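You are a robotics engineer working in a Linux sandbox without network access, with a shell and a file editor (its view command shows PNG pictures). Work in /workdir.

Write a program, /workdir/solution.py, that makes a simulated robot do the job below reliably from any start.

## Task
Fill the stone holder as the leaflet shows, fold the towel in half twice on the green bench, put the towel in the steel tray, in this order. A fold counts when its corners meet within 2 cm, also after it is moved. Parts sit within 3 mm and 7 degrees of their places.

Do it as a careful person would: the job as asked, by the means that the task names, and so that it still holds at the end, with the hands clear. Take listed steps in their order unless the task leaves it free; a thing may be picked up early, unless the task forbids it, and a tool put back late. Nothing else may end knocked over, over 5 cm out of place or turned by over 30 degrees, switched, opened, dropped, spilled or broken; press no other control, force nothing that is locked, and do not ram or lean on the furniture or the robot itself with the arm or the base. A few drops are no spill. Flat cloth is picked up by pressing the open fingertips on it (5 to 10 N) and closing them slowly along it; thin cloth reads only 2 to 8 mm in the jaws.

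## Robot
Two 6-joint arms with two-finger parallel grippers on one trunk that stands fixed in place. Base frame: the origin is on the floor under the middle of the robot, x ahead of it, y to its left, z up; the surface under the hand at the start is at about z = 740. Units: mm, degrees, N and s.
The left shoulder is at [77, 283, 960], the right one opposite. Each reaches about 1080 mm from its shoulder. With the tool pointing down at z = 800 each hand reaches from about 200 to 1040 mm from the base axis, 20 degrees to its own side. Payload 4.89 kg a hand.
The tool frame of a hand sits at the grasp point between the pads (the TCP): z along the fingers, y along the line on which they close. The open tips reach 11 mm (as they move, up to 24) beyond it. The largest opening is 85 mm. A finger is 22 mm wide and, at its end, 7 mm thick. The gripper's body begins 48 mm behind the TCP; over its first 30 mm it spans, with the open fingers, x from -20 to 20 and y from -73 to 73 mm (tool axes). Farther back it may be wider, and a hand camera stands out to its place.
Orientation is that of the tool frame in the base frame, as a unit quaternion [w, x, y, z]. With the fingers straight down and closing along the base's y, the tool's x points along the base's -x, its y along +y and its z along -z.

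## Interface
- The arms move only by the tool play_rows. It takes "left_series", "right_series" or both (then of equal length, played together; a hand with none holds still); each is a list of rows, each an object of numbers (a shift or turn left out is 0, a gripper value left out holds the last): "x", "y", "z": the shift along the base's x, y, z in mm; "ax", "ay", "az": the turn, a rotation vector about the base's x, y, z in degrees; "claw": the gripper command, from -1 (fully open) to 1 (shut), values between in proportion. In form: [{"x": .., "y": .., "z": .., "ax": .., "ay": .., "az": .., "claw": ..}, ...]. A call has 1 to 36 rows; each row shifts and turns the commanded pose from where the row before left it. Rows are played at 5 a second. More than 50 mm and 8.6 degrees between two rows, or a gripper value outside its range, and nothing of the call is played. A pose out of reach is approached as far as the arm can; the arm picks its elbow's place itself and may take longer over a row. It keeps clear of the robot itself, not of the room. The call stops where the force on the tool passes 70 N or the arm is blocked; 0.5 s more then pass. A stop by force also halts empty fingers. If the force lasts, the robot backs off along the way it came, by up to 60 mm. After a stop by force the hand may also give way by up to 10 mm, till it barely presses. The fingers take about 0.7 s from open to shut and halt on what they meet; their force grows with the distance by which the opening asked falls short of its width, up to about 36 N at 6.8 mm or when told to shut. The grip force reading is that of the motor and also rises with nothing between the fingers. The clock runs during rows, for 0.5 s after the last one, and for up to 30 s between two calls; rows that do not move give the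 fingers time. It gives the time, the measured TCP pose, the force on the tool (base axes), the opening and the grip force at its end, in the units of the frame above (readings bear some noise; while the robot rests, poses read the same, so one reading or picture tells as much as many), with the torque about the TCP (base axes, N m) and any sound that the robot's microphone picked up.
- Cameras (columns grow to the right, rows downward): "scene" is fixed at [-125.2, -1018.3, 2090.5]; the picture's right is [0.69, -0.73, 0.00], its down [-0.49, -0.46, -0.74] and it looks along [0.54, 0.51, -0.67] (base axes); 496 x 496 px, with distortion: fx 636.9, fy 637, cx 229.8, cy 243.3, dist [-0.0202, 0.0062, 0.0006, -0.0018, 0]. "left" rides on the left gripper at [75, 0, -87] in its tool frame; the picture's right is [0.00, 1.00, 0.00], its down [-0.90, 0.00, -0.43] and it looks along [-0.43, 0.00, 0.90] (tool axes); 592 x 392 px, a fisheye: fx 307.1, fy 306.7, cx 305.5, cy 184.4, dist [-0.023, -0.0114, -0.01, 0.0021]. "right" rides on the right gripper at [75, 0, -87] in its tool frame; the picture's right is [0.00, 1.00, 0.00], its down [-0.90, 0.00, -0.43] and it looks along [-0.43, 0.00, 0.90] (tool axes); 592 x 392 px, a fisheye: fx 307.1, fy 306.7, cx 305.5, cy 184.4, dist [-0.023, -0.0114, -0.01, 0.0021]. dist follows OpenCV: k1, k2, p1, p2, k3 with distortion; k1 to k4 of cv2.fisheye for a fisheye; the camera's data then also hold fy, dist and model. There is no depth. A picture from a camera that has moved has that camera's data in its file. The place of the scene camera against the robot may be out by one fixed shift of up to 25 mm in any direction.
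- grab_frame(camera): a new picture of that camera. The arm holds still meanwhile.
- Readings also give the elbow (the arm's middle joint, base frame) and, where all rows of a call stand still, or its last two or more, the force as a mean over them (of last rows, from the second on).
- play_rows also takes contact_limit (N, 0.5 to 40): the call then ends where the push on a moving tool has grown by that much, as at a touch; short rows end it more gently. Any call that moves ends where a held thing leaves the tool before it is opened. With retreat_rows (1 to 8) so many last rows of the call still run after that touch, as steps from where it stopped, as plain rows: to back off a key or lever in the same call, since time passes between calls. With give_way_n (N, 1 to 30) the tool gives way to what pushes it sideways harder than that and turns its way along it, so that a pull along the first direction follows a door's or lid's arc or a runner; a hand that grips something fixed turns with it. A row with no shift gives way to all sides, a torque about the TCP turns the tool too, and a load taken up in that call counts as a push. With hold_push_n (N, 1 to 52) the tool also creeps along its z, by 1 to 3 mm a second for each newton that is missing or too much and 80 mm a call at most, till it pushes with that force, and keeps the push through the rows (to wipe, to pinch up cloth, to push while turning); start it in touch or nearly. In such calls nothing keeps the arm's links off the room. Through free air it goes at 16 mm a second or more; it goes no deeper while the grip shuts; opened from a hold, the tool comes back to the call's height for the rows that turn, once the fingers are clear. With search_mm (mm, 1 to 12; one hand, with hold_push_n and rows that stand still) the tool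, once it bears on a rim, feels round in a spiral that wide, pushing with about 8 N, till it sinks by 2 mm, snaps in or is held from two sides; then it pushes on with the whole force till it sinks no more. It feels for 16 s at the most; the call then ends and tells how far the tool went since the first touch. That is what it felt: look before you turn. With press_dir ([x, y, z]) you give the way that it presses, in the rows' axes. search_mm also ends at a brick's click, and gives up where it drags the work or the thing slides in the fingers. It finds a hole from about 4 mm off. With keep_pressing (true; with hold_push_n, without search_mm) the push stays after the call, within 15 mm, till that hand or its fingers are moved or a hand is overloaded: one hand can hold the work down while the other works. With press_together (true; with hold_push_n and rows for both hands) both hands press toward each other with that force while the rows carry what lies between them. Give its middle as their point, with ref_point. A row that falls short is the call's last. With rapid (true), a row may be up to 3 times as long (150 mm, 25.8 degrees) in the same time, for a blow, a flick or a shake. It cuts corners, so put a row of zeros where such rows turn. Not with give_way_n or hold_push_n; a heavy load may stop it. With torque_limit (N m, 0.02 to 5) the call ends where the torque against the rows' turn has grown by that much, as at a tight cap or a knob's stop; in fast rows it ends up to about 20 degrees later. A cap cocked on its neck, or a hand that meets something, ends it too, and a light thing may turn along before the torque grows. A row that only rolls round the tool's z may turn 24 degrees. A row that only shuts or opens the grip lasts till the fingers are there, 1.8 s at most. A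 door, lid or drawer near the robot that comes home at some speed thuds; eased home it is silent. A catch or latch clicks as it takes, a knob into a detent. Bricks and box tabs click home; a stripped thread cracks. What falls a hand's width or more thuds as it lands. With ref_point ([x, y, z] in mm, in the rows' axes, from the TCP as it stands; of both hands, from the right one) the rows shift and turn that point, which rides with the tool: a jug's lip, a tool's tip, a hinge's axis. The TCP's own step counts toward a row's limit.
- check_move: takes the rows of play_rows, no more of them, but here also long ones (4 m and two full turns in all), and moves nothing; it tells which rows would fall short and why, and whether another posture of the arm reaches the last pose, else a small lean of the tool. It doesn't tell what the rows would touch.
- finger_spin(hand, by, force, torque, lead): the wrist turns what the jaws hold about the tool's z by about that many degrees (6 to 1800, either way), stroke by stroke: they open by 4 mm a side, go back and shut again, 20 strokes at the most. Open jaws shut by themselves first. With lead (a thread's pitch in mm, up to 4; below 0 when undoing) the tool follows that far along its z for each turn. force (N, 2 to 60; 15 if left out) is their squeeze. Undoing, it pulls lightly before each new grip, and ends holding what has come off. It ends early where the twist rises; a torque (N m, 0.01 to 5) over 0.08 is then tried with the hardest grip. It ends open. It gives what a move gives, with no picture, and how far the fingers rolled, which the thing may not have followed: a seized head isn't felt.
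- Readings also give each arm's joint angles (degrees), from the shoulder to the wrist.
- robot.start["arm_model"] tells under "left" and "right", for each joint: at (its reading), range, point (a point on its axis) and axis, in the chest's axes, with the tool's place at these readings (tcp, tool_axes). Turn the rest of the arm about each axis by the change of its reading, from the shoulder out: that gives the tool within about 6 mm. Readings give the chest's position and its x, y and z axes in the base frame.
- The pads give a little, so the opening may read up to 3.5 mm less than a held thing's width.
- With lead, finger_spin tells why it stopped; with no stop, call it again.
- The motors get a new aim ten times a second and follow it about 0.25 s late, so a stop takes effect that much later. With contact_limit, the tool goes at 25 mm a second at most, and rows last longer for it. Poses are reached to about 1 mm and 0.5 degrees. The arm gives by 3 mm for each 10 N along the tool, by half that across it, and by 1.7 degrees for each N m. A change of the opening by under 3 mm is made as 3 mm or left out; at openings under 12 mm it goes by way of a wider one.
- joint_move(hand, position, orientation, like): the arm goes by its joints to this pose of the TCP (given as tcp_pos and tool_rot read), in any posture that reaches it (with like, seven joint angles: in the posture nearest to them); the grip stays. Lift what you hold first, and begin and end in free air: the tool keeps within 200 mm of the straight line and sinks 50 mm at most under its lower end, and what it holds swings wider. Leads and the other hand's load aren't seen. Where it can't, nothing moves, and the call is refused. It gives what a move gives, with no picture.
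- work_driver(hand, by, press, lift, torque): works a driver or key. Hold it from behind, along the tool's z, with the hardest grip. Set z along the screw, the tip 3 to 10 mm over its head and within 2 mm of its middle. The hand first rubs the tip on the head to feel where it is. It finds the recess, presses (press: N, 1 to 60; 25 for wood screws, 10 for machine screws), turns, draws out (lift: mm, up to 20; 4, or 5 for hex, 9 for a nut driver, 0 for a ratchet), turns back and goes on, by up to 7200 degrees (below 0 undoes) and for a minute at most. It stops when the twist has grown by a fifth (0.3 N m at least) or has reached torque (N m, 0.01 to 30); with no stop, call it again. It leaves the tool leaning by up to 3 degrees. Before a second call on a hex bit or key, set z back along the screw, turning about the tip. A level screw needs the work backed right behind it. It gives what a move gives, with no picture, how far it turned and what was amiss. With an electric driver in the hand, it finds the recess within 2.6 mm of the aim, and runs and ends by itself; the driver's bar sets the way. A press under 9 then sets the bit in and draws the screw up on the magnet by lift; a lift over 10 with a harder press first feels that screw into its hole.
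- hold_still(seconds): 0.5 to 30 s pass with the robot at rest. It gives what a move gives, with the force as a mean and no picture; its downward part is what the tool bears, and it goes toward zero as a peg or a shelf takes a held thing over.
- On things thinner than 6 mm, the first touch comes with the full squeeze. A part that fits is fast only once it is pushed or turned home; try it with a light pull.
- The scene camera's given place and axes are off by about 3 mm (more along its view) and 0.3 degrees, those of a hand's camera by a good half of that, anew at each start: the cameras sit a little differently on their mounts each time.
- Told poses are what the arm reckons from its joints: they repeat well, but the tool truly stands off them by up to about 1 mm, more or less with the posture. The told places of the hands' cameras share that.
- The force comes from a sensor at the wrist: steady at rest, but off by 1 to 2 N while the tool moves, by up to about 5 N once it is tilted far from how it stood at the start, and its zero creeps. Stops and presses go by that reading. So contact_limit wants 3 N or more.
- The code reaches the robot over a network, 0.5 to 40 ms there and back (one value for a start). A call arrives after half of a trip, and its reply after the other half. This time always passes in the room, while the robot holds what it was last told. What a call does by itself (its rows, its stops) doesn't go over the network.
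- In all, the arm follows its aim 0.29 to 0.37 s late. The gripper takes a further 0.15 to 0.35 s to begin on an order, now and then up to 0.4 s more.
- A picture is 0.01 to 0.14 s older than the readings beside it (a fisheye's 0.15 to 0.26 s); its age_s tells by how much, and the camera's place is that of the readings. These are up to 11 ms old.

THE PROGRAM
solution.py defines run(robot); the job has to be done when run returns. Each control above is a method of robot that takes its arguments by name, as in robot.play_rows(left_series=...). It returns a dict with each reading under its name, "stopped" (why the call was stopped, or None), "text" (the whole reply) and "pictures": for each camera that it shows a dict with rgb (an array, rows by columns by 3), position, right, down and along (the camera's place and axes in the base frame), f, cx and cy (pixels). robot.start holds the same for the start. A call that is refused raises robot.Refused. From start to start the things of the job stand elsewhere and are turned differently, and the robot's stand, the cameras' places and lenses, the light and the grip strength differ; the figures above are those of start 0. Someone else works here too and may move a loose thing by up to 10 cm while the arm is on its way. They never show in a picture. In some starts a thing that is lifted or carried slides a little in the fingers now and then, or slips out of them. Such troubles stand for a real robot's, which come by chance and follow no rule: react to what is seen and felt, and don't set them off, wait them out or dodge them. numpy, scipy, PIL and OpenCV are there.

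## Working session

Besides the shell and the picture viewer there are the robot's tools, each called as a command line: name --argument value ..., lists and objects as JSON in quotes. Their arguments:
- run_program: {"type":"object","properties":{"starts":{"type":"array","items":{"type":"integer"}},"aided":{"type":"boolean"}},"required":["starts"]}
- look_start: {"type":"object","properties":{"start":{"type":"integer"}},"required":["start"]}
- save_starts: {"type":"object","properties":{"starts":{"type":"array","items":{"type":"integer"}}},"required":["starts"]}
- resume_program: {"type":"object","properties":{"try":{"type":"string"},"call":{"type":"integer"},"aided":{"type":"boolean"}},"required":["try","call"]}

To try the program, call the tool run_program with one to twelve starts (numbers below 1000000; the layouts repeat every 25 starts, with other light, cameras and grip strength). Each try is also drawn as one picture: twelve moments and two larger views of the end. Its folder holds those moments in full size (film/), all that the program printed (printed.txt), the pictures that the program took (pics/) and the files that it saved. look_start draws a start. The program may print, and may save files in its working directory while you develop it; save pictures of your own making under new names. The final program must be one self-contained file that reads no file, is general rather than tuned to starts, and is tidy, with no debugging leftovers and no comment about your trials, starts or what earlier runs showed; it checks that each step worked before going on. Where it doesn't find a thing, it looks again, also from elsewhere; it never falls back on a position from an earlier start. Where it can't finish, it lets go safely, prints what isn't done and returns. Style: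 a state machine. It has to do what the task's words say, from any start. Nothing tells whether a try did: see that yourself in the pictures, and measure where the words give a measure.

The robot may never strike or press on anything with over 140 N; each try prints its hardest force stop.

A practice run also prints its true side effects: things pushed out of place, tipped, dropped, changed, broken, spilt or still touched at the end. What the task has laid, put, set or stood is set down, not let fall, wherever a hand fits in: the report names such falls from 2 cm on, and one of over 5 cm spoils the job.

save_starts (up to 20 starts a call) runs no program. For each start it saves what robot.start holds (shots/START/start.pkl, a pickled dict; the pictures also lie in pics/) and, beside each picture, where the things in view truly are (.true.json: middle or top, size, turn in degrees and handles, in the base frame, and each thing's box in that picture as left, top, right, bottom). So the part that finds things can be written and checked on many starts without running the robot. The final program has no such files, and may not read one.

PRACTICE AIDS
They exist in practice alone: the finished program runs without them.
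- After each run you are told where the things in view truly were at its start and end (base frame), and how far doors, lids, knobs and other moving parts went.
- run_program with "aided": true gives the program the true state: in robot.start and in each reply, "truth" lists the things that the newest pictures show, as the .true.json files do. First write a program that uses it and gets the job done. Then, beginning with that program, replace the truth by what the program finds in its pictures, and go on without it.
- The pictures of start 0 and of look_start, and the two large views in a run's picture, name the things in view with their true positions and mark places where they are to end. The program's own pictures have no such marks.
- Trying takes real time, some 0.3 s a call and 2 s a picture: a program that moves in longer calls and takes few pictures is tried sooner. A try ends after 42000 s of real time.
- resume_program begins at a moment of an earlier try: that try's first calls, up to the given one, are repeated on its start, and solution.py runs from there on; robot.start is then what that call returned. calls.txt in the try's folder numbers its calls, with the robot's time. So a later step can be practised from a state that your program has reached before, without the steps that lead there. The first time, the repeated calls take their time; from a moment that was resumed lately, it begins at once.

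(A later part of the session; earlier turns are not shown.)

```bash
cd /workdir; cat src/a_base.py src/b1_view.py
```

```text
"""Fill the stone holder, fold the towel twice and lay it in the steel tray.

The job runs as a state machine (class Job). Every state looks with the hand cameras, acts, checks
the outcome and names the state that follows. Units: mm, degrees, N; poses are in the base frame.
"""
import itertools
import math
from collections import Counter
from dataclasses import dataclass, replace
from functools import cache, cached_property

import cv2
import numpy as np
from scipy.ndimage import gaussian_filter1d, maximum_filter1d
from scipy.optimize import least_squares
from scipy.spatial import ConvexHull
from scipy.spatial.transform import Rotation

# ---------------------------------------------------------------- the things of the job

BENCH = 740.0                                   # height of the bench top
HOLDER_TOP = 768.0
HOLDER_SIZE = (175.4, 274.2)
POCKET_DEPTH = 20.0
POCKET_PLAY = 2.0
TOWEL_SIZE = (360.0, 318.0)
TRAY_SIDE = 235.0
TRAY_RIM = 762.0
CRUISE = 900.0                                  # an empty hand clears everything at this height


@dataclass(frozen=True)
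class Part:
    name: str
    colour: str
    length: float                               # along the pocket
    width: float                                # across it, between the jaws
    height: float
    pocket: tuple                               # middle of its pocket, in the holder's axes
    round: bool = False

    @property
    def size(self):
        return np.array([self.length, self.width, self.height], float)


PARTS = (                                       # in the leaflet's order
    Part("coarse water stone", "blue", 150, 26, 50, (0.0, 110.25)),
    Part("medium water stone", "red", 140, 22, 50, (0.0, 62.25)),
    Part("fine water stone", "yellow", 130, 18, 50, (0.0, 18.25)),
    Part("leather strop", "brown", 150, 15, 46, (0.0, -23.7)),
    Part("long slip stone", "white", 75, 14, 44, (37.3, -63.75)),
    Part("short slip stone", "green", 50, 16, 44, (-50.0, -63.8)),
    Part("rubbing stone", "black", 34, 24, 55, (-58.0, -107.7)),
    Part("polishing bar", "pink", 26, 28, 60, (-1.7, -107.7)),
    Part("honing oil flask", "orange", 34, 34, 100, (56.3, -107.7), True),
)


class Trouble(Exception):
    """A step did not work as planned."""


# ---------------------------------------------------------------- geometry

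SIDE = {"left": 1, "right": -1}
UP = np.array([0.0, 0.0, 1.0])


def heading(angle):
    """The level unit vector at this angle from the base's x."""
    return np.array([math.cos(math.radians(angle)), math.sin(math.radians(angle)), 0.0])


def bearing(vector):
    return math.degrees(math.atan2(vector[1], vector[0]))


def wrap(angle, period=360.0):
    return (angle + period / 2) % period - period / 2


def at_height(point, z):
    return np.array([point[0], point[1], z], float)


def turn(vector):
    return Rotation.from_rotvec(vector, degrees=True).as_matrix()


def turn_between(start, end):
    return Rotation.from_matrix(end @ start.T).as_rotvec(degrees=True)


def square_to(z, y):
    """The axes with this z and, as near as can be, this y."""
    x = np.cross(y, z)
    x /= np.linalg.norm(x)
    return np.column_stack([x, np.cross(z, x), z])


def lean(toward, angle):
    """The turn that tips an upright tool's wrist toward a bearing."""
    return turn(angle * np.cross(UP, heading(toward)))


def down(camera, tilt=0.0):
    """Fingers down, the camera on the side of this bearing, the wrist tipped that way by tilt."""
    return lean(camera, tilt) @ np.column_stack([heading(camera), heading(camera - 90), -UP])


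def tip_reach(opening):
    """How far the fingertips stand beyond the TCP."""
    return float(np.interp(opening, [0, 17, 30, 43, 64, 85], [24.3, 24.2, 23.3, 21.8, 17.8, 11]))


def arm_foot(hand):
    return np.array([60.0, 420.0 * SIDE[hand], 960.0])


def room_to_spare(hand, position, axes):
    """How far a pose lies inside the arm's reach (mm) or its joints' ranges (degrees)."""
    side, along = SIDE[hand], axes[:, 2]
    wrist = position - 242 * along - arm_foot(hand)
    swing = bearing(wrist) + side * math.degrees(math.asin(min(1, 134 / np.hypot(*wrist[:2]))))
    ahead, across = heading(swing), heading(swing + 90)
    link = np.cross(along, across)
    link /= np.linalg.norm(link)
    out, up = (wrist - 100 * link) @ ahead, (wrist - 100 * link)[2]
    span = math.hypot(out, up)
    elbow = math.acos(np.clip((span ** 2 - 425 ** 2 - 392 ** 2) / (2 * 425 * 392), -1, 1))
    shoulder = math.atan2(out, up) - math.atan2(392 * math.sin(elbow), 425 + 392 * math.cos(elbow))
    pitch = math.degrees(shoulder + elbow - math.atan2(link @ ahead, link[2])) + 90
    roll = math.degrees(math.atan2(side * along @ np.cross(link, axes[:, 0]), -link @ axes[:, 0]))
    return min(817 - span, 2 * (273 - pitch), 2 * (175 - abs(roll)))


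def turning(hand, start, end, shares):
    """The tool's axes at these shares of a way; the wrist rolls the way round that its joint allows."""
    def facing(position, axes):
        arm = bearing(position - arm_foot(hand)) + 10 * SIDE[hand]
        return arm + wrap(bearing(axes[:, 1]) - 90 - arm)

    swing = facing(*end) - facing(*start)
    rest = turn_between(start[1], turn(-swing * UP) @ end[1])
    shares = np.asarray(shares)[:, None]
    return turn(shares * swing * UP) @ turn(shares * rest) @ start[1]


def within_reach(hand, tips, axes, spare=20):
    """The pose with the shut fingertips here, leaning toward the arm's foot as far as it must."""
    toward = bearing(arm_foot(hand) - tips)
    for angle in range(0, 46, 2):
        leaning = lean(toward, angle) @ axes
        position = tips - tip_reach(0) * leaning[:, 2]
        if room_to_spare(hand, position, leaning) >= spare:
            break
    return position, leaning


# ---------------------------------------------------------------- pictures

COLOURS = {                                     # as they look in the light that gives the bench's
    "bench": (112, 145, 110), "wood": (232, 197, 139), "white": (240, 234, 222), "black": (68, 68, 67),
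    "blue": (90, 122, 163), "red": (191, 84, 66), "yellow": (229, 205, 96), "brown": (135, 81, 59),
    "green": (88, 158, 94), "pink": (244, 165, 173), "orange": (205, 110, 28),
}
LIGHT_FROM_ABOVE = ((1.05, 1.05, 1.05), (.9, .9, .9), (.75, .75, .75), (.6, .6, .62), (.44, .45, .49),
                    (.32, .33, .38), (.22, .23, .27), (.14, .15, .17))
LIGHT_FROM_AROUND = ((1.3, 1.3, 1.3), (.44, .39, .36), (.27, .25, .2), (.25, .22, .13), (.21, .14, .11),
                     (.13, .12, .1))


def box_corners(low, high):
    return np.array([[x, y, z] for x in (low[0], high[0]) for y in (low[1], high[1])
                     for z in (low[2], high[2])], float)


class View:
    """A hand camera's picture. mount: shift (mm) and turn (degrees) of the camera, in its own axes."""

    def __init__(self, picture, tool, opening, mount):
        self.rgb = np.asarray(picture["rgb"], np.float32)
        self.told_place = np.array(picture["position"], float)
        u, _, vt = np.linalg.svd(np.column_stack([picture[k] for k in ("right", "down", "along")]))
        self.told_axes = u @ vt
        self.focal = np.array([picture["f"], picture["fy"]])
        self.middle = np.array([picture["cx"], picture["cy"]])
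        self.dist = list(picture["dist"])
        self.tool, self.opening = tool, opening
        self.remount(mount)
        self.free = self.not_gripper()

    def remount(self, mount):
        self.place = self.told_place + self.told_axes @ mount[:3]
        self.axes = self.told_axes @ turn(mount[3:])

    def bend(self, angle):
        return angle * np.polyval(self.dist[::-1] + [1], angle ** 2)

    def project(self, points):
        local = (np.asarray(points, float) - self.place) @ self.axes
        off_axis = np.hypot(local[..., :1], local[..., 1:2]) + 1e-9
        angle = np.minimum(np.arctan2(off_axis, local[..., 2:]), 1.45)
        return self.middle + self.focal * self.bend(angle) * local[..., :2] / off_axis

    def sample(self, image, pixels):
        pixels = np.asarray(pixels, np.float32)
        return cv2.remap(image, pixels[..., 0], pixels[..., 1], cv2.INTER_LINEAR)

    def shows(self, point):
        return self.sample(self.free.astype(np.float32), self.project(point)[None, None])[0, 0] > 0.99

    def cover(self, corners, grow=0):
        """The pixels that a convex body with these corners covers."""
        share = np.linspace(0, 1, 9)[:, None, None, None]
        pixels = self.project(corners[:, None] * share + corners[None] * (1 - share)).reshape(-1, 2)
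        mask = np.zeros(self.rgb.shape[:2], np.uint8)
        cv2.fillConvexPoly(mask, cv2.convexHull(np.round(pixels * 16).astype(np.int32)), 1, shift=4)
        return cv2.dilate(mask, np.ones((2 * grow + 1,) * 2, np.uint8)) > 0

    def not_gripper(self):
        """Where the picture shows the room: inside the lens's circle and clear of the hand."""
        rows, columns = np.indices(self.rgb.shape[:2])
        free = np.hypot(columns - self.middle[0], rows - self.middle[1]) < 0.96 * self.focal[0]
        free &= np.pad(np.ones((rows.shape[0] - 4, rows.shape[1] - 4), bool), 2)
        gap, tip = self.opening / 2, tip_reach(self.opening)
        bodies = [box_corners((-20, -40, -75), (20, 40, -53))]
        for s in (-1, 1):
            knuckle = box_corners((-15, s * (gap + 1), tip - 56), (15, s * (gap + 23), tip - 41))
            bodies += [box_corners((-11.5, s * gap, tip - 40), (11.5, s * (gap + 8), tip)),
                       np.vstack([box_corners((-7, s * gap, tip - 40), (7, s * (gap + 13), tip - 22)), knuckle]),
                       np.vstack([knuckle, box_corners((-15, s * 10, -80), (15, s * (56 + gap / 3), -58))])]
        for corners in bodies:
            free &= ~self.cover(self.tool[0] + corners @ self.tool[1].T, grow=4)
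        return free

    def bench_colour(self):
        """How the lit bench looks here; this tells the camera's exposure and colour cast."""
        pixels = self.smooth[self.free]
        red, green, blue = pixels.T
        pixels = pixels[(green > 1.1 * red) & (green < 1.6 * red) & (green > 1.1 * blue)]
        unclipped = pixels[pixels[:, 1] < 250]
        if len(unclipped) < 300:
            return np.array(COLOURS["bench"], float)
        bright = np.percentile(unclipped[:, 1], [70, 95])
        tint = np.median(unclipped[(unclipped[:, 1] >= bright[0]) & (unclipped[:, 1] <= bright[1])], 0)
        return tint * np.percentile(pixels[:, 0], 82) / tint[0]

    @cached_property
    def smooth(self):
        return cv2.GaussianBlur(self.rgb, (0, 0), 0.9)

    @cached_property
    def entries(self):
        """Each pixel's entry in the tables of likeness."""
        return np.round(np.sqrt(self.smooth / 255) * 47).astype(np.int32) @ np.array([48 * 48, 48, 1], np.int32)

    @cached_property
    def likeness(self):
        """For each colour, how well every RGB value fits it under some light."""
        def tones(rgb):
            rgb = np.minimum(rgb, 255)
            red, green, blue = np.log(rgb + 4 + 0.12 * rgb.max(1, keepdims=True)).T
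            return np.stack([red - green, blue - green, 0.12 * (red + green + blue)], -1)

        levels = (np.arange(48) / 47) ** 2 * 255
        table = np.stack(np.meshgrid(levels, levels, levels, indexing="ij"), -1).reshape(-1, 3)
        seen, blur = tones(table), 0.055 + 1.0 / (table.mean(1) + 5)
        gain, fits = self.bench_colour() / COLOURS["bench"], {}
        for name, colour in COLOURS.items():
            lights = np.array(LIGHT_FROM_ABOVE + (() if name == "bench" else LIGHT_FROM_AROUND))
            nearest = np.min([((seen - tone) ** 2).sum(1) for tone in tones(gain * colour * lights)], 0)
            fits[name] = ((1 + nearest / blur ** 2 / 4) ** -4).astype(np.float32)
        return fits

    def evidence(self, colour):
        """From -1 to 1: how much each pixel speaks for a thing of this colour; 0 where it is hidden."""
        fits = self.likeness
        rivals = [fit * (1 if name == "bench" else 0.1 if {name, colour} == {"black", "white"} else 0.4)
                  for name, fit in fits.items() if name != colour]
        rest = np.max(rivals, 0) + 0.002
        return ((fits[colour] - rest) / (fits[colour] + rest)).astype(np.float32)[self.entries] * self.free
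```

```bash
cd /workdir; cat src/b2_fit.py src/b3_parts.py
```

```text
class Plan:
    """A level grid over a stretch of the bench, on which pictures are laid together."""

    CELL = 2.0

    def __init__(self, low, high):
        steps = [np.arange(a, b, self.CELL) for a, b in zip(low[:2], high[:2])]
        self.xy = np.stack(np.meshgrid(*steps, indexing="ij"), -1)

    def drape(self, view, image, z):
        """A one-channel image as it lies at height z, and where that is in sight."""
        pixels = view.project(np.dstack([self.xy, np.full(self.xy.shape[:2], z)]))
        return view.sample(image, pixels), view.sample(view.free.astype(np.float32), pixels) > 0.99

    def match(self, layer, stencil, radius, angles):
        """Where a stencil, given in a thing's own axes, fits best: score, x, y and turn."""
        steps = np.arange(-(radius // self.CELL), radius // self.CELL + 1) * self.CELL
        x, y = np.meshgrid(steps, steps, indexing="ij")
        best = (-np.inf,)
        for angle in angles:
            c, s, _ = heading(angle)
            kernel = stencil(c * x + s * y, c * y - s * x).astype(np.float32)
            score = cv2.filter2D(layer.astype(np.float32), -1, kernel, borderType=cv2.BORDER_CONSTANT)
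            cell = np.unravel_index(score.argmax(), score.shape)
            best = max(best, (float(score[cell]), *self.xy[cell], float(angle)))
        return best


def inside(u, v, length, width):
    """How far points lie inside a rectangle about the origin."""
    return np.minimum(length / 2 - np.abs(u), width / 2 - np.abs(v))


def line(start, end, spacing=5.0, margin=2.5):
    """Points along an edge, each with the edge's direction."""
    start, end = np.asarray(start, float), np.asarray(end, float)
    length = np.linalg.norm(end - start)
    way = (end - start) / length
    steps = np.linspace(margin, length - margin, max(3, round(length / spacing)))
    return np.stack([start + steps[:, None] * way, np.tile(way, (len(steps), 1))], 1)


def rectangle(length, width, z=0.0, **options):
    corners = np.array([[-1, -1, 0], [1, -1, 0], [1, 1, 0], [-1, 1, 0]]) * [length / 2, width / 2, 0] + z * UP
    return np.vstack([line(corners[k - 1], corners[k], **options) for k in range(4)])


def circle(diameter, z=0.0, count=24):
    angles = np.arange(count) * 360 / count
    return np.array([[heading(a) * diameter / 2 + z * UP, heading(a + 90)] for a in angles])


def placed(edges, position, axes):
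    return edges @ axes.T + [position, np.zeros(3)]


def snap(view, edges, reach, bright_left=False):
    """Seek each edge point's counterpart in the picture, up to reach pixels across the edge.

    Returns which points are in sight, which were found, their pixels and the edges' normals.
    """
    pixels = view.project(edges[:, 0])
    along = view.project(edges[:, 0] + edges[:, 1]) - pixels
    along /= np.linalg.norm(along, axis=1, keepdims=True) + 1e-9
    normal = along[:, ::-1] * [1, -1]
    steps = np.arange(-reach - 3, reach + 3.1, 0.5)
    across = pixels[:, None] + steps[:, None] * normal[:, None]
    profile = np.mean([view.sample(view.rgb, across + k * along[:, None]) for k in range(-2, 3)], 0)
    slope = 2 * gaussian_filter1d(profile, 1.6, axis=1, order=1)
    strength = slope[..., 0] if bright_left else np.linalg.norm(slope, axis=2)
    level = gaussian_filter1d(profile.max(2), 4, axis=1) + 25
    peaks = (strength >= np.roll(strength, 1, 1)) & (strength > np.roll(strength, -1, 1)) & (np.abs(steps) <= reach)
    contrast = peaks * strength / level
    each = np.arange(len(edges))
    best = (np.minimum(contrast, 0.12) * (1 - 0.4 * np.abs(steps) / reach) + 0.05 * contrast).argmax(1)
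    best = np.clip(best, 1, len(steps) - 2)
    before, at, after = (strength[each, best + k] for k in (-1, 0, 1))
    offset = steps[best] + 0.25 * (after - before) / np.maximum(2 * at - before - after, 1e-6)
    in_sight = (view.sample(view.free.astype(np.float32), across[:, [4, len(steps) // 2, -5]]) > 0.99).all(1)
    found = in_sight & (contrast[each, best] > 0.025)
    return in_sight, found, pixels + offset[:, None] * normal, normal


def fit_edges(views, model, guess, spread, reaches, bright_left=False):
    """Fit a model's parameters, known to about spread, to the edges in the pictures.

    model(view, parameters) gives the edges that the view shows: points and directions.
    Returns the parameters and, for each view, the misses in pixels of the points in sight.
    """
    guess, spread = np.array(guess, float), np.array(spread, float)
    start = guess
    for reach in reaches:
        marks = [snap(view, model(view, start), reach, bright_left) for view in views]

        def misses(now, marks=marks):
            return [((view.project(model(view, now)[:, 0]) - pixels) * normal).sum(1)
                    for view, (_, _, pixels, normal) in zip(views, marks)]

        def cost(steps, scale=max(0.4, reach / 4)):
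            miss = np.concatenate([m[mark[1]] for m, mark in zip(misses(guess + steps * spread), marks)])
            return np.r_[np.sign(miss) * np.sqrt(np.log1p((miss / scale) ** 2)), steps]

        start = guess + spread * least_squares(cost, (start - guess) / spread, max_nfev=12).x
    return start, [np.where(found, np.abs(miss), np.inf)[in_sight]
                   for miss, (in_sight, found, _, _) in zip(misses(start), marks)]


def agreement(misses, within=1.0):
    """The share of edge points that the pictures bear out."""
    misses = np.concatenate(misses)
    return np.sum(misses < within) / max(len(misses), 12)


# ---------------------------------------------------------------- the holder

def holder_face(u, v):
    """Which points, in the holder's axes, belong to its top face."""
    face = inside(u, v, *HOLDER_SIZE) > 0
    for part in PARTS:
        a, b = u - part.pocket[0], v - part.pocket[1]
        depth = part.width / 2 - np.hypot(a, b) if part.round else inside(a, b, part.length, part.width)
        face &= depth < -POCKET_PLAY / 2
    return face


def holder_edges():
    """The rims of the top face, each running with the face on its left."""
    rims = [rectangle(*HOLDER_SIZE)]
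    for part in PARTS:
        length, width = part.length + POCKET_PLAY, part.width + POCKET_PLAY
        rim = circle(width) if part.round else rectangle(length, width, spacing=4)
        rims.append(rim * [[1], [-1]] + [[*part.pocket, 0], [0, 0, 0]])
    return np.vstack(rims)


def relief(image):
    return cv2.GaussianBlur(image, (0, 0), 0.8) - cv2.GaussianBlur(image, (0, 0), 3)


def find_holder(views, low, high):
    """The holder's x, y and turn, by the pattern of its pockets; None if it is not there."""
    plan = Plan(low, high)
    total, count = 0.0, 0
    for view in views:
        light, seen = plan.drape(view, np.log(view.rgb[..., 0] + 10), HOLDER_TOP)
        total, count = total + np.tanh(relief(light) / 0.1) * seen, count + seen

    def stencil(u, v):
        pattern = relief(holder_face(u, v).astype(np.float32))
        return pattern / np.abs(pattern).sum()

    score, *place = plan.match(total / np.maximum(count, 1), stencil, 180, range(-12, 13, 2))
    log("holder", score, place)  #DBG
    return np.array(place) if score > 0.3 else None


def measure_holder(views, holder, known_to):
    """Refine the holder's x, y and turn together with the camera's mount; also rates the fit."""
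    rims = holder_edges()

    def model(view, now):
        view.remount(now[4:10])
        edges = placed(rims, at_height(now, now[3]), turn(now[2] * UP))
        swell = now[10] * np.linalg.norm(edges[:, 0] - view.place, axis=1, keepdims=True) / view.focal[0]
        edges[:, 0] += swell * np.cross(edges[:, 1], UP)
        return edges

    guess = np.r_[holder, HOLDER_TOP, np.zeros(7)]
    spread = [*known_to, 0.1, 1.5, 1.5, 3, 0.3, 0.3, 0.3, 0.5]
    fitted, misses = fit_edges(views, model, guess, spread, (7, 5, 3, 2, 1.5), bright_left=True)
    log("measured", fitted, [round(agreement([m], .6), 2) for m in misses])  #DBG
    return fitted[:3], fitted[4:10], min(agreement([some]) for some in misses)


# ---------------------------------------------------------------- bench, towel and tray

def bare_bench(views, plan, z=BENCH):
    """From -1 to 1 over the plan: whether the bench's own top shows there; 0 where nothing is seen."""
    total, count = 0.0, 0
    for view in views:
        values, seen = plan.drape(view, view.evidence("bench"), z)
        weight = seen / (np.sum((plan.xy - view.place[:2]) ** 2, axis=2) + 150 ** 2) ** 2
        total, count = total + values * weight, count + weight
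    return total / (count + 1e-15)


def find_bench(views, low, high):
    """The bench's front, right and left edges."""
    plan = Plan(low, high)
    bare = bare_bench(views, plan)
    from_front = (bare[:, bare.mean(0) > 0].mean(1) + 0.5).cumsum()
    front = from_front.argmin()
    from_right = (bare[front:front + 100].mean(0) + 0.3).cumsum()
    right = from_right[:len(from_right) // 2].argmin()
    left = right + from_right[right:].argmax()
    return plan.xy[front, 0, 0] + 1, plan.xy[0, right, 1] + 1, plan.xy[0, left, 1] + 1


def find_patch(plan, bare, size, angles):
    """A rectangle of this size that covers the bench: its x, y and turn, or None."""
    def stencil(u, v):
        depth = inside(u, v, *size)
        within, around = (depth > 2) & (depth < 40), (depth < -2) & (depth > -14)
        return (around / around.sum() - within / within.sum()) / 2

    score, *place = plan.match(bare, stencil, np.hypot(*size) / 2 + 16, angles)
    log("patch", size, score, place)  #DBG
    return np.array(place) if score > 0.5 else None
# ---------------------------------------------------------------- the parts

RESTING = (4, 4, 0.3, 0.2, 0.2, 4)              # how well a pose is known: shifts, then turns
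ANYHOW = (6, 6, 10, 14, 14, 6)
SURE, LIKELY = 0.7, 0.45                        # ratings of a fit


class Solid:
    """A convex body of one colour, its edges cut into pieces. Each piece knows its two faces' normals."""

    def __init__(self, colour, corners, bare_below=np.inf):
        self.colour, self.corners = colour, corners
        hull, pieces = ConvexHull(corners), []
        for face, (triangle, neighbours) in enumerate(zip(hull.simplices, hull.neighbors)):
            for k, other in enumerate(neighbours):
                left, right = hull.equations[[face, other], :3]
                start, end = corners[np.delete(triangle, k)]
                if other > face and left @ right < 0.9999:
                    if np.cross(left, right) @ (end - start) < 0:
                        left, right = right, left
                    count = max(1, round(np.linalg.norm(end - start) / 6))
                    step = (end - start) / count
                    pieces += [(start + (n + 0.5) * step, step, left, right) for n in range(count)]
        self.middles, self.steps, self.left, self.right = np.moveaxis(np.array(pieces), 1, 0)
        self.bare = self.middles[:, 2] < bare_below

    def facing(self, camera):
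        """Whether the faces left and right of each piece are turned to the camera (in own axes)."""
        return [camera @ normals.T > (self.middles * normals).sum(1) for normals in (self.left, self.right)]

    def edges(self, camera):
        """The outline and the creases that the camera sees."""
        left, right = self.facing(camera)
        shown = (left != right) | (left & ((self.left * self.right).sum(1) < 0.2))
        ways = self.steps / np.linalg.norm(self.steps, axis=1, keepdims=True)
        return np.stack([self.middles, ways], 1)[shown & self.bare]

    def sums(self, view, running, middles, axes):
        """For many poses: an image's sum over the outline's inside (from its running sums), and its area."""
        left, right = self.facing(np.einsum("ni,nij->nj", view.place - middles, axes))
        points = middles[:, None] + self.middles @ axes.transpose(0, 2, 1)
        pixels = view.project(points)
        rise = (view.project(points + 0.1 * self.steps @ axes.transpose(0, 2, 1)) - pixels)[..., 1] * 10
        weights = rise * (right.astype(float) - left)
        pixels = np.clip(pixels, 0, [running.shape[1] - 1, running.shape[0] - 1])
        return (view.sample(running, pixels) * weights[..., None]).sum(1).T


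@cache
def solids(part):
    """A part's bodies about its middle, in its own axes: length, width and height."""
    if not part.round:
        half = part.size / 2 - 0.4              # the rounded edges make it look smaller
        return (Solid(part.colour, box_corners(-half, half)),)

    def turned(*profile):
        return np.vstack([circle(diameter, z - part.height / 2, 20)[:, 0] for z, diameter in profile])

    return (Solid(part.colour, turned((0, part.width), (62, part.width), (75.5, 19)), bare_below=25),
            Solid("black", turned((75.5, 19), (88, 19), (part.height, 6)), bare_below=49))


def corners_of(part, pose):
    return pose[0] + np.vstack([solid.corners for solid in solids(part)]) @ pose[1].T


def standing_height(part, axes):
    return np.abs(axes[2]) @ part.size


def resting(part, xy, axes, floor=BENCH):
    """The pose in which the part, turned so, touches the floor."""
    return at_height(xy, floor + standing_height(part, axes) / 2), axes


def evidence_of(part, colour, view):
    """The view's evidence of a colour, less the patches too wide to be the part (floor, towel, tray)."""
    evidence = view.evidence(colour)
    if colour not in ("black", "white"):
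        return evidence
    radius = 0.6 * np.hypot(*np.sort(part.size)[:2]) * view.focal[0] / max(view.place[2] - BENCH - 70, 50)
    patches = cv2.morphologyEx(((evidence > 0) | ~view.free).astype(np.uint8), cv2.MORPH_CLOSE, np.ones((7, 7)))
    cores = cv2.distanceTransform(patches, cv2.DIST_L2, 5) > radius
    wide = cv2.distanceTransform((~cores).astype(np.uint8), cv2.DIST_L2, 5) < radius + 3
    return np.where(wide, np.minimum(evidence, 0), evidence)


class Sighting:
    """Judges and fits the poses of one part in a few pictures."""

    def __init__(self, part, views, others=()):
        self.part, self.views, self.others = part, views, others
        self.running = [{solid.colour: np.dstack([evidence_of(part, solid.colour, view), view.free])
                         .cumsum(1, dtype=np.float32) for solid in solids(part)} for view in views]
        self.random = np.random.default_rng(0)

    def colour_sums(self, middles, axes):
        """For many poses: the evidence within the outlines and the pixels there, over all pictures."""
        return sum(solid.sums(view, running[solid.colour], middles, axes)
                   for view, running in zip(self.views, self.running) for solid in solids(self.part))

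    def by_colour(self, pose, spread, frame, pivot):
        """Narrow down the pose whose outlines hold the most of the part's colour."""
        mean, spread = np.zeros(6), np.array(spread, float)
        for _ in range(7):
            steps = mean + spread * self.random.standard_normal((120, 6))
            score = self.colour_sums(*stepped(pose, steps, frame, pivot))[0]
            best = steps[np.argsort(-score)[:15]]
            mean, spread = best.mean(0), 0.4 * spread + 0.6 * best.std(0)
        return stepped(pose, mean, frame, pivot)

    def by_edges(self, pose, spread, frame, pivot):
        """The pose that fits the edges best, and how far they bear it out."""
        shown = {}
        for view in self.views:
            edges = np.vstack([solid.edges((view.place - pose[0]) @ pose[1]) for solid in solids(self.part)])
            shown[view] = edges[~hidden(view.place, placed(edges, *pose)[:, 0], self.others)]

        def model(view, steps):
            return placed(shown[view], *stepped(pose, steps, frame, pivot))

        views = [view for view in self.views if len(shown[view]) > 4]
        if not views:
            return pose, 0.0
        steps, misses = fit_edges(views, model, np.zeros(6), spread, (5, 3, 2))
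        return stepped(pose, steps, frame, pivot), agreement(misses)

    def coloured(self, pose):
        """The share of the outlines that has the part's colour; None if too little is in sight."""
        evidence, area = self.colour_sums(pose[0][None], pose[1][None])[:, 0]
        return (1 + evidence / area) / 2 if area > 200 else None

    def fit(self, pose, spread, frame=np.eye(3), pivot=None):
        """Refine a pose, known to about spread along and about the frame's axes; also rates it (0 to 1)."""
        pivot = pose[0] if pivot is None else pivot
        fits = []
        for start in (pose, self.by_colour(pose, spread, frame, pivot)):
            found, borne_out = self.by_edges(start, spread, frame, pivot)
            fits.append((found, borne_out * np.clip(((self.coloured(found) or 0) - 0.25) / 0.45, 0, 1)))
        return max(fits, key=lambda fit: fit[1])

    def rough_pose(self, xy, rest, floor):
        """The best of many places and turns about a spot, for one way of resting."""
        count, reach = 900, 8 + self.part.size.max() / 7
        axes = turn(self.random.uniform(0, 360, (count, 1)) * UP) @ rest
        middles = resting(self.part, xy, rest, floor)[0] + self.random.normal(0, reach, (count, 3)) * [1, 1, 0]
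        best = self.colour_sums(middles, axes)[0].argmax()
        return self.by_colour((middles[best], axes[best]), (6, 6, 0.1, 0.1, 0.1, 8), np.eye(3), middles[best])


def colour_spots(part, views, plan, count=4):
    """Where the part's colour gathers on the bench, best first."""
    total, seen = 0.0, 0
    for view in views:
        evidence = np.maximum(evidence_of(part, part.colour, view), -0.3)
        for z in (BENCH + 8, BENCH + 20, BENCH + 36):
            values, in_sight = plan.drape(view, evidence, z)
            total, seen = total + values * in_sight, seen + in_sight
    layer = ((total - 0.3 * np.maximum(6 - seen, 0)) / np.maximum(seen, 6)).astype(np.float32)
    size = math.sqrt(part.length * part.width) / 4 / plan.CELL
    peaks = cv2.GaussianBlur(layer, (0, 0), size) - 0.8 * cv2.GaussianBlur(layer, (0, 0), 3 * size)
    for _ in range(count):
        xy = plan.xy[np.unravel_index(peaks.argmax(), peaks.shape)]
        peaks[np.linalg.norm(plan.xy - xy, axis=2) < 30 + part.length / 3] = -np.inf
        yield xy


def nearest_views(views, point, count=4):
    showing = [view for view in views if view.shows(point)]
    return sorted(showing, key=lambda view: np.linalg.norm(view.place - point))[:count]


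def search_part(part, views, plan, others):
    """The part's pose, upright if it is, else lying or leaning anyhow; None if it is not seen."""
    spots = [(xy, nearest_views(views, at_height(xy, BENCH + 25))) for xy in colour_spots(part, views, plan)]
    spots = [(xy, Sighting(part, some, others)) for xy, some in spots if len(some) > 1]
    rests = [np.eye(3), turn([90, 0, 0])] + [turn([0, 90, 0])] * (not part.round)
    best = None, LIKELY
    for spread, ways, floors, count in ((RESTING, rests[:1], [BENCH], 4), (RESTING, rests[1:], [BENCH], 4),
                                        (ANYHOW, rests, [BENCH, HOLDER_TOP], 2)):
        for xy, sighting in spots[:count]:
            fits = [sighting.fit(sighting.rough_pose(xy, rest, floor), spread) for rest in ways for floor in floors]
            best = max([best] + fits, key=lambda fit: fit[1])
            log("search", part.colour, xy, [fit[1] for fit in fits])  #DBG
            if best[1] > SURE:
                return best[0]
    return best[0]


def stepped(pose, steps, frame, pivot):
    """A pose after a shift along and a turn about the frame's axes; steps may hold many."""
    rotation = turn(steps[..., 3:] @ frame.T)
    return pivot + rotation @ (pose[0] - pivot) + steps[..., :3] @ frame.T, rotation @ pose[1]


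def hidden(camera, points, boxes):
    """Which points lie behind one of the boxes (middle, axes, half sizes) or in it."""
    behind = np.zeros(len(points), bool)
    for middle, axes, half in boxes:
        start, rays = (camera - middle) @ axes, (points - camera) @ axes + 1e-9
        ends = np.sort([(-half - start) / rays, (half - start) / rays], axis=0)
        behind |= ends[0].max(1) < np.minimum(ends[1].min(1), 0.99)
    return behind
```

```bash
cd /workdir; cat src/c_arms.py src/d_scene.py; cat dev/lib.py dev/hooks.py dev/build.py dev/mock.py
```

```text
# ---------------------------------------------------------------- the arms

class Arms:
    """Moves the hands to poses (position, axes) and takes their pictures."""

    def __init__(self, robot):
        self.robot = robot
        self.reading = robot.start
        self.aim = {hand: self.pose(hand) for hand in SIDE}
        self.mount = {hand: np.zeros(6) for hand in SIDE}
        self.rested = True

    def pose(self, hand):
        w, x, y, z = self.reading[hand + "_tool_rot"]
        return np.array(self.reading[hand + "_tcp_pos"]), Rotation.from_quat([x, y, z, w]).as_matrix()

    def opening(self, hand):
        return self.reading[hand + "_width"]

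    @staticmethod
    def row(shift=(0, 0, 0), rotation=(0, 0, 0), opening=None):
        row = dict(zip(("x", "y", "z", "ax", "ay", "az"), map(float, (*shift, *rotation))))
        if opening is not None:
            row["claw"] = float(np.interp(opening, [0, 8.1, 20.7, 42.9, 64, 85], [1, .8, .5, 0, -.5, -1]))
        return row

    def play(self, rows, **options):
        """Play each hand's rows in one call; return why it was stopped, if it was."""
        series = {hand + "_series": some for hand, some in rows.items()}
        self.reading = self.robot.play_rows(**series, **options)
        self.rested = False
        stopped = self.reading["stopped"]
        short = "out of reach" in self.reading["text"]
        for hand, some in rows.items():
            position, axes = self.aim[hand]
            for row in some:
                position = position + [row[k] for k in "xyz"]
                axes = turn([row[k] for k in ("ax", "ay", "az")]) @ axes
            astray = stopped or short or "hold_push_n" in options
            self.aim[hand] = self.pose(hand) if astray else (position, axes)
        log("play", {h: (self.pose(h)[0], self.opening(h), self.reading[h + "_contact_force"]) for h in rows}, len(some), options, (stopped or "")[:90], "SHORT" * short, self.reading["time"])  #DBG
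        if short and not stopped:
            raise Trouble("a pose is out of the arm's reach")
        return stopped

    def follow(self, ways, step=45.0, swing=8.0, opening=None, **options):
        """Lead the hands together through their poses; return why they were stopped, if they were."""
        rows = {hand: [] for hand in ways}
        last = {hand: self.aim[hand] for hand in ways}
        for poses in zip(*ways.values()):
            legs = {hand: (pose[0] - last[hand][0], turn_between(last[hand][1], pose[1]))
                    for hand, pose in zip(ways, poses)}
            last = dict(zip(ways, poses))
            count = math.ceil(max(max(np.linalg.norm(shift) / step, np.linalg.norm(rotation) / swing)
                                  for shift, rotation in legs.values()) - 1e-4)
            for hand, (shift, rotation) in legs.items():
                rows[hand] += [self.row(shift / count, rotation / count, opening) for _ in range(count)]
        for first in range(0, len(rows[hand]), 36):
            stopped = self.play({hand: some[first:first + 36] for hand, some in rows.items()}, **options)
            if stopped:
                return stopped
        return None

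    def move(self, hand, *poses, **options):
        return self.follow({hand: poses}, **options)

    def fly(self, hand, pose, height=CRUISE, opening=None):
        """Up to the height, across and down."""
        start = self.aim[hand]
        rise, drop = (at_height(end[0], max(end[0][2], height)) for end in (start, pose))
        shares = np.linspace(0, 1, 4)
        across = zip(rise + shares[:, None] * (drop - rise), turning(hand, start, pose, shares))
        stopped = self.move(hand, *across, pose, opening=opening)
        if stopped:
            raise Trouble(f"the {hand} hand was stopped on its way")

    def shifted(self, hand, shift):
        return self.aim[hand][0] + shift, self.aim[hand][1]

    def jaws(self, hands, *openings, **options):
        """Set the openings one after the other and give the fingers time."""
        rows = [self.row(opening=opening) for opening in openings] + [self.row()] * 2
        return self.play({hand: rows for hand in hands}, **options)

    def rest(self):
        if not self.rested:
            self.reading = self.robot.hold_still(seconds=0.5)
            self.rested = True

    def settle(self, hand, position, axes, within=0.3):
        """Bring the hand's reading, not just its aim, to the pose."""
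        for _ in range(4):
            self.rest()
            here, held = self.pose(hand)
            shift, rotation = position - here, turn_between(held, axes)
            if np.linalg.norm(shift) < within and np.linalg.norm(rotation) < within * 0.7:
                break
            self.move(hand, (self.aim[hand][0] + shift, turn(rotation) @ self.aim[hand][1]), step=20)

    def look(self, hand):
        self.rest()
        picture = self.robot.grab_frame(camera=hand)
        self.truth = picture.get("truth")  #DBG
        note_view(hand, self.pose(hand), self.opening(hand), self.truth, self.mount[hand])  #DBG
        return View(picture["pictures"][hand], self.pose(hand), self.opening(hand), self.mount[hand])


# ---------------------------------------------------------------- room for hands and parts

def hand_balls(opening):
    """Balls (x, y, z, radius) in the tool's axes that fill the hand, its camera and the wrist."""
    gap, tip = opening / 2, tip_reach(opening)
    balls = [(75, 0, -87, 24), (48, 0, -95, 18), (0, 0, -95, 40), (0, 0, -140, 42), (0, 0, -190, 45),
             (0, 0, -242, 62)] + [(0, y, -68, 21) for y in (-20, 0, 20)]
    for s in (-1, 1):
        balls += [(x, s * (gap + 3.5), tip - z, 3.5) for x in (-8.5, 0, 8.5) for z in (2.5, 12, 22)]
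        balls += [(0, s * (gap + 7), tip - 31, 8), (0, s * (gap + 12), tip - 50, 15), (0, s * (36 + gap / 2), -62, 19)]
    return np.array(balls, float)


def held_as(pose, tool):
    """A part's pose in the tool's axes."""
    return (pose[0] - tool[0]) @ tool[1], tool[1].T @ pose[1]


def part_at(tool, hold):
    return tool[0] + tool[1] @ hold[0], tool[1] @ hold[1]


def tool_at(pose, hold):
    axes = pose[1] @ hold[1].T
    return pose[0] - axes @ hold[0], axes


def upright_box(part, pose):
    """The upright box (middle, axes, half sizes) round a part."""
    level = pose[1][:2] * part.size
    axes = turn(bearing(level[:, np.linalg.norm(level, axis=0).argmax()]) * UP)
    return pose[0], axes, np.abs(axes.T @ pose[1]) @ part.size / 2


def slab(place, size, top, offset=(0, 0)):
    """A box that stands on the bench at a place (x, y, turn)."""
    axes = turn(place[2] * UP)
    return (at_height(place, (BENCH + top) / 2) + axes @ [*offset, 0], axes,
            np.array([*size, top - BENCH]) / 2)


def lift_needed(balls, positions, axes, boxes, aside, above):
    """For many poses: how much higher the balls must be to clear the bench and the boxes."""
    points = np.reshape(positions, (-1, 1, 3)) + balls[:, :3] @ np.reshape(axes, (-1, 3, 3)).transpose(0, 2, 1)
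    floor = np.tile(BENCH + balls[:, 3], (len(points), 1))
    for middle, box_axes, half in boxes:
        beside = np.linalg.norm(np.maximum(np.abs((points - middle) @ box_axes[:, :2]) - half[:2], 0), axis=2)
        height = np.sqrt(np.maximum(balls[:, 3] ** 2 - np.maximum(beside - aside, 0) ** 2, 0))
        floor = np.where(beside < balls[:, 3] + aside, np.maximum(floor, middle[2] + half[2] + height), floor)
    return (floor + above - points[..., 2]).max(1)


@dataclass
class Grasp:
    hand: str
    hold: tuple                                 # the part's pose in the tool's axes
    width: float
    opening: float
    face: np.ndarray                            # the normal, in the part's axes, of the face that the hand comes from
    for_pocket: bool

    def way_out(self, pose):
        """The direction in which the open hand comes and goes."""
        way = pose[1] @ self.face + 0.4 * UP
        return way / np.linalg.norm(way)


class Scene:
    """Where everything is, and the grasps and ways that this leaves."""

    def __init__(self):
        self.holder = self.towel = self.tray = self.front = self.sides = None
        self.poses = {}

    def seat(self, part):
        """The part's pose when it is home in its pocket."""
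        axes = turn(self.holder[2] * UP)
        return resting(part, self.holder[:2] + axes[:2, :2] @ part.pocket, axes, HOLDER_TOP - POCKET_DEPTH)

    def part_boxes(self, but=None):
        return [upright_box(part, pose) for part, pose in self.poses.items() if part != but]

    def boxes(self, but=None):
        boxes = self.part_boxes(but) + [slab(self.holder, HOLDER_SIZE, HOLDER_TOP),
                                        slab(self.holder, (60, 480), BENCH + 60, (135, 30)),
                                        slab(self.holder, (200, 480), BENCH + 280, (265, 30))]
        if self.towel is not None:
            boxes.append(slab(self.towel, TOWEL_SIZE, BENCH + 4))
        if self.tray is not None:
            boxes += [slab(self.tray + [0, 0, angle], (6, TRAY_SIDE), TRAY_RIM, (TRAY_SIDE / 2 - 3, 0))
                      for angle in (0, 90, 180, 270)] + [slab(self.tray, (TRAY_SIDE, TRAY_SIDE), BENCH + 4)]
        return boxes

    def cruise(self):
        return max([CRUISE] + [middle[2] + half[2] + 55 for middle, _, half in self.part_boxes()])

    def on_bench(self, points):
        """How far points lie inside the bench's front and side edges."""
        x, y = points[..., 0], points[..., 1]
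        return np.minimum(x - self.front, np.minimum(y - self.sides[0], self.sides[1] - y))

    def has_room(self, grasp, pose, boxes):
        """Whether the open hand can come to the part in this pose and leave again."""
        position, axes = tool_at(pose, grasp.hold)
        way = position + np.array([0, 25, 50, 90])[:, None] * grasp.way_out(pose)
        return (-axes[2, 2] > math.cos(math.radians(71))
                and all(room_to_spare(grasp.hand, way[k], axes) > 18 for k in (0, -1))
                and lift_needed(hand_balls(grasp.opening), way, [axes] * len(way), boxes, 1.5, 1).max() <= 0)

    def grasps(self, hand, part, pose, for_pocket):
        """The grasps that there is room for, the best first."""
        boxes, own, size = self.boxes(part), np.eye(3), part.size
        if part.round:
            standing = pose[1][2, 2] > 0.9
            frames = [pose[1].T @ square_to(pose[1][:, 2], heading(90 + angle) if standing else np.cross(UP, pose[1][:, 2]))
                      for angle in ((0, 30, -30, 60, -60, 90) if standing else (0,))]
        else:
            frames = [own]
        faces = [(2, 1)] if for_pocket else itertools.permutations(range(3), 2)
        found = []
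        for frame, (outward, across), sign, flip, tilt, gap, shift in itertools.product(
                frames, faces, (1, -1), (1, -1), (15, 25) if for_pocket else (15, 25, 35, 0), (8, 4), (0, 20, -20)):
            face, closing = sign * frame[:, outward], flip * frame[:, across]
            ahead = np.cross(closing, face)
            if (size[across] > 76 or abs(pose[1][2] @ closing) > 0.7 or pose[1][2] @ face < -0.3
                    or shift and size[3 - outward - across] < 70 or part.round and face[2] < -0.5):
                continue
            axes = np.column_stack([ahead, closing, face]) @ down(180, tilt)
            if outward == 2:
                depth = 52 if part.round else min(part.height - 27, 30)
            else:
                depth = min(size[outward] - 3 - 11 * math.sin(math.radians(tilt)) - 4 * (size[outward] > 23), 30)
            tips = face * (size[outward] / 2 - depth) + ahead * (shift + depth * math.tan(math.radians(tilt)) / 3)
            hold = held_as((np.zeros(3), own), (tips - tip_reach(size[across]) * axes[:, 2], axes))
            grasp = Grasp(hand, hold, size[across], min(size[across] + 2 * gap, 85), face, for_pocket)
            wrist = tool_at(pose, hold)[1]
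            awkward = (abs(wrap(bearing(wrist[:, 1]) - 90)) / 60 + 3 * (1 + wrist[2, 2]) + abs(shift) / 5
                       + (8 - gap) / 2 + abs(tilt - 15) / 15)
            found.append((awkward, grasp))
        found.sort(key=lambda pair: pair[0])
        return (grasp for _, grasp in found if self.has_room(grasp, pose, boxes))

    def pocket_grasp(self, part, pose):
        return next(self.grasps("right", part, pose, True), None)

    def free_spots(self, part):
        """Bare places before the holder, those with room and near the part first."""
        steps = itertools.product(np.arange(55, 215, 25), np.arange(-210, 240, 25))
        spots = np.array([[self.front + x, self.holder[1] + y, BENCH] for x, y in steps])
        room = self.on_bench(spots)
        for middle, axes, half in self.boxes(part):
            room = np.minimum(room, np.linalg.norm(np.maximum(np.abs((spots - middle) @ axes)[:, :2] - half[:2], 0), axis=1))
        order = np.argsort(0.08 * np.linalg.norm(spots - self.poses[part][0], axis=1) - np.minimum(room, 60))
        return spots[order[room[order] > 22]]

    def set_downs(self, part, grasp, spot, up):
        """The poses at a spot, with this own direction upward, in which the hand can leave the part."""
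        boxes, closing = self.boxes(part), grasp.hold[1][1]
        for angle in (0, 30, -30, 60, -60, 90, -90, 120, -120):
            axes = turn(angle * UP) @ square_to(up, closing).T
            pose = resting(part, spot, axes)
            rims = np.pad(solids(part)[0].middles, ((0, 0), (0, 1)))
            if (self.on_bench(corners_of(part, pose)).min() > 20 and self.has_room(grasp, pose, boxes)
                    and lift_needed(rims, *pose, boxes, 10, -1)[0] <= 0):
                yield pose

    def detour(self, part):
        """A grasp and a pose on the bench from which the part can go to its pocket, or at least nearer to that."""
        pose, spots = self.poses[part], self.free_spots(part)
        grasps = [grasp for hand in ("right", "left") for grasp in itertools.islice(self.grasps(hand, part, pose, False), 40)]
        upward = np.eye(3)[np.abs(pose[1][2]).argmax()] * np.sign(pose[1][2, np.abs(pose[1][2]).argmax()])
        for aim in ("upright", "on end", "as it is"):
            for spot, grasp in itertools.product(spots[:40], grasps):
                closing, wrist = grasp.hold[1][1], -grasp.hold[1][2]
                up = {"upright": UP * (1 if part.round else np.sign(wrist[2])),
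                      "on end": np.array([np.sign(wrist[0]), 0, 0]),
                      "as it is": grasp.face if part.round else upward}[aim]
                if abs(up @ closing) > 0.1 or up @ wrist < 0.33 or aim == "on end" and part.round:
                    continue
                for target in self.set_downs(part, grasp, spot, up):
                    if self.pocket_grasp(part, target) or aim == "as it is" and np.linalg.norm(spot[:2] - pose[0][:2]) > 50:
                        return grasp, target
        raise Trouble(f"there is no room to take the {part.name}")

    def low_way(self, part, grasp, start, end):
        """The tool's poses that carry the part from start to above end, low and round what is in the way."""
        rims = np.vstack([solid.middles for solid in solids(part)])[::2] @ grasp.hold[1].T + grasp.hold[0]
        balls = np.vstack([hand_balls(grasp.width), np.pad(rims, ((0, 0), (0, 1)))])
        boxes, ways = self.boxes(part), []
        middle = (start[0] + end[0]) / 2
        swing = 4 * np.linalg.norm(turn_between(start[1], turning(grasp.hand, start, end, [0.25])[0]))
        vias = [middle + [x, y, 0] for x in (0, -50, 50, -110, 110) for y in (0, -50, 50, -110, 110)]
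        for via in vias + [end[0] - [130, 0, 0], end[0] - [0, 70, 0], end[0] - [90, 80, 0]]:
            first = np.linspace(0, 1, 2 + int(max(np.linalg.norm(via - start[0]) / 18, swing / 6)))
            second = np.linspace(0, 1, 2 + int(np.linalg.norm(end[0] - via) / 18))[1:]
            positions = np.vstack([start[0] + first[:, None] * (via - start[0]), via + second[:, None] * (end[0] - via)])
            axes = turning(grasp.hand, start, end, np.r_[first, np.ones(len(second))])
            lift = lift_needed(balls, positions, axes, boxes, 9, 14)
            positions[:, 2] = maximum_filter1d(positions[:, 2] + lift, 3)
            risk = np.maximum(45 - self.on_bench(positions), 0)
            ways.append((np.sum(positions[:, 2] - min(start[0][2], end[0][2]) + 15 + 3 * risk), list(zip(positions, axes))))
        for _, way in sorted(ways, key=lambda pair: pair[0]):
            if all(room_to_spare(grasp.hand, *pose) > 5 for pose in way):
                return way
        raise Trouble(f"there is no way to carry the {part.name}")
import sys,json,glob,os,pickle,numpy as np,cv2
sys.path.insert(0,'/workdir'); from dev.truth import layout
def log(*a,**k): pass
def note_view(*a): pass
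for f in sorted(glob.glob('/workdir/src/[a-z]*.py')): exec(compile(open(f).read(),f,'exec'))
CAMAX=np.array([[0,1,0],[-.9025,0,-.4307],[-.4307,0,.9025]]).T
def loadview(path,opening=85,mount=np.zeros(6),tool=None):
    d=json.load(open(path+'.json')); d['rgb']=cv2.imread(path+'.png')[...,::-1]
    if tool is None:
        u,_,vt=np.linalg.svd(np.column_stack([d[k] for k in('right','down','along')])@CAMAX.T); R=u@vt; tool=(np.array(d['position'])-R@[75,0,-87],R)
    return View(d,tool,opening,mount)
def save(path,imgs,cols=3,scale=1):
    imgs=[cv2.resize(np.clip(i if i.ndim==3 else np.dstack([i]*3),0,255).astype(np.uint8),None,fx=scale,fy=scale,interpolation=cv2.INTER_AREA if scale<1 else cv2.INTER_CUBIC) for i in imgs]
    H=max(i.shape[0] for i in imgs);W=max(i.shape[1] for i in imgs); o=np.zeros((-(-len(imgs)//cols)*H,cols*W,3),np.uint8)
    for k,i in enumerate(imgs): o[k//cols*H:k//cols*H+i.shape[0],k%cols*W:k%cols*W+i.shape[1]]=i
    cv2.imwrite(path,o[...,::-1])
def outline(img,mask,c=(255,0,255)):
    img=img.copy(); m=mask.astype(np.uint8); img[cv2.dilate(m,np.ones((2,2)))!=m]=c; return img
def views(run,mount=True):
    V=pickle.load(open(f'/workdir/runs/{run}/views.pkl','rb')); P=[p[:-4] for p in sorted(glob.glob(f'/workdir/runs/{run}/pics/*.png'),key=lambda p:int(os.path.basename(p).split('_')[0])) if not os.path.basename(p).startswith('000')]
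    assert len(P)==len(V),(len(P),len(V)); T={}
    for v,p in zip(V,P):
        v['path']=p; T=dict(T); T.update({t['name']:t for t in v['truth'] or []}); v['T']=T
    return V
def getview(v,mount=None): return loadview(v['path'],v['opening'],np.array(v['mount'] if mount is None else mount),tuple(map(np.array,v['tool'])))
np.set_printoptions(precision=2,suppress=True,linewidth=200)
import pickle as _pickle
_f=open('log.txt','w'); _V=[]; TAG=['']
def _s(a):
    if isinstance(a,dict): return ' '.join(f'{k}:{_s(v)}' for k,v in a.items())
    if isinstance(a,(list,tuple,np.ndarray)): return '['+' '.join(_s(v) for v in a)+']'
    if isinstance(a,(float,np.floating)): return f'{a:.2f}'.rstrip('0').rstrip('.')
    return str(a)
def log(*a): _f.write(' '.join(_s(v) for v in a)+'\n'); _f.flush()
def note_view(hand,tool,opening,truth,mount=None):
    _V.append(dict(hand=hand,tool=(tool[0].tolist(),tool[1].tolist()),opening=opening,truth=truth,tag=TAG[0],mount=None if mount is None else list(map(float,mount))))
    log('VIEW',len(_V)-1,hand,TAG[0]); _pickle.dump(_V,open('views.pkl','wb'))
import sys,glob,re
final='--final' in sys.argv
S=[open(f).read() for f in sorted(glob.glob('/workdir/src/[a-z]*.py'))]
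t='\n\n\n'.join(s.strip('\n') for s in S)+'\n'
if final: t=''.join(l for l in t.splitlines(True) if not l.rstrip().endswith('#DBG'))
else:
    t+='\n'+open('/workdir/dev/hooks.py').read()
    for f in sys.argv[1:]: t+='\n'+open(f).read()
open('/workdir/solution.py','w').write(t); print(len(t.splitlines()),'lines')
"""kinematic dry run of solution.py (catches python errors): python3 dev/mock.py"""
import sys,pickle,runpy,numpy as np,time,os
from scipy.spatial.transform import Rotation as Rot
sys.path.insert(0,'/workdir'); from dev.truth import layout
time.sleep=lambda s:None
class Robot:
    class Refused(Exception): pass
    def __init__(s,k=int(sys.argv[1]) if len(sys.argv)>1 else 6):
        s.start=pickle.load(open(f'/workdir/shots/{k}/start.pkl','rb')); s.T=[dict(v,name=n) for n,v in layout(k).items()]; s.start['truth']=s.T; s.r=dict(s.start,stopped=None,text='')
    def play_rows(s,**k):
        r=dict(s.r)
        for h in('left','right'):
            rows=k.get(h+'_series')
            if rows is None: continue
            assert 1<=len(rows)<=36
            p=np.array(r[h+'_tcp_pos']); q=r[h+'_tool_rot']; R=Rot.from_quat([*q[1:],q[0]])
            for w in rows:
                d=np.array([w.get(a,0) for a in 'xyz']); v=np.array([w.get(a,0) for a in('ax','ay','az')])
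                assert np.linalg.norm(d)<=50 and np.linalg.norm(v)<=8.6 and abs(w.get('claw',0))<=1,w
                p=p+d; R=Rot.from_rotvec(v,degrees=True)*R
            q=R.as_quat(); r[h+'_tcp_pos']=list(p); r[h+'_tool_rot']=[q[3],*q[:3]]; n=len(rows)
        r['time']=r['time']+n*.2+.5; r['left_moment']=r['right_moment']=[0,0,0]; s.r=r; return r
    def grab_frame(s,camera): return dict(pictures={camera:s.start['pictures'][camera]},truth=s.T)
    def hold_still(s,seconds): return s.r
    def check_move(s,**k): return dict(text='every row is in reach')
os.chdir('/workdir/tmp'); R=Robot(); runpy.run_path('/workdir/solution.py')['run'](R); sys.stdout.write(f"mock ok t={R.r['time']:.0f}\n")
```

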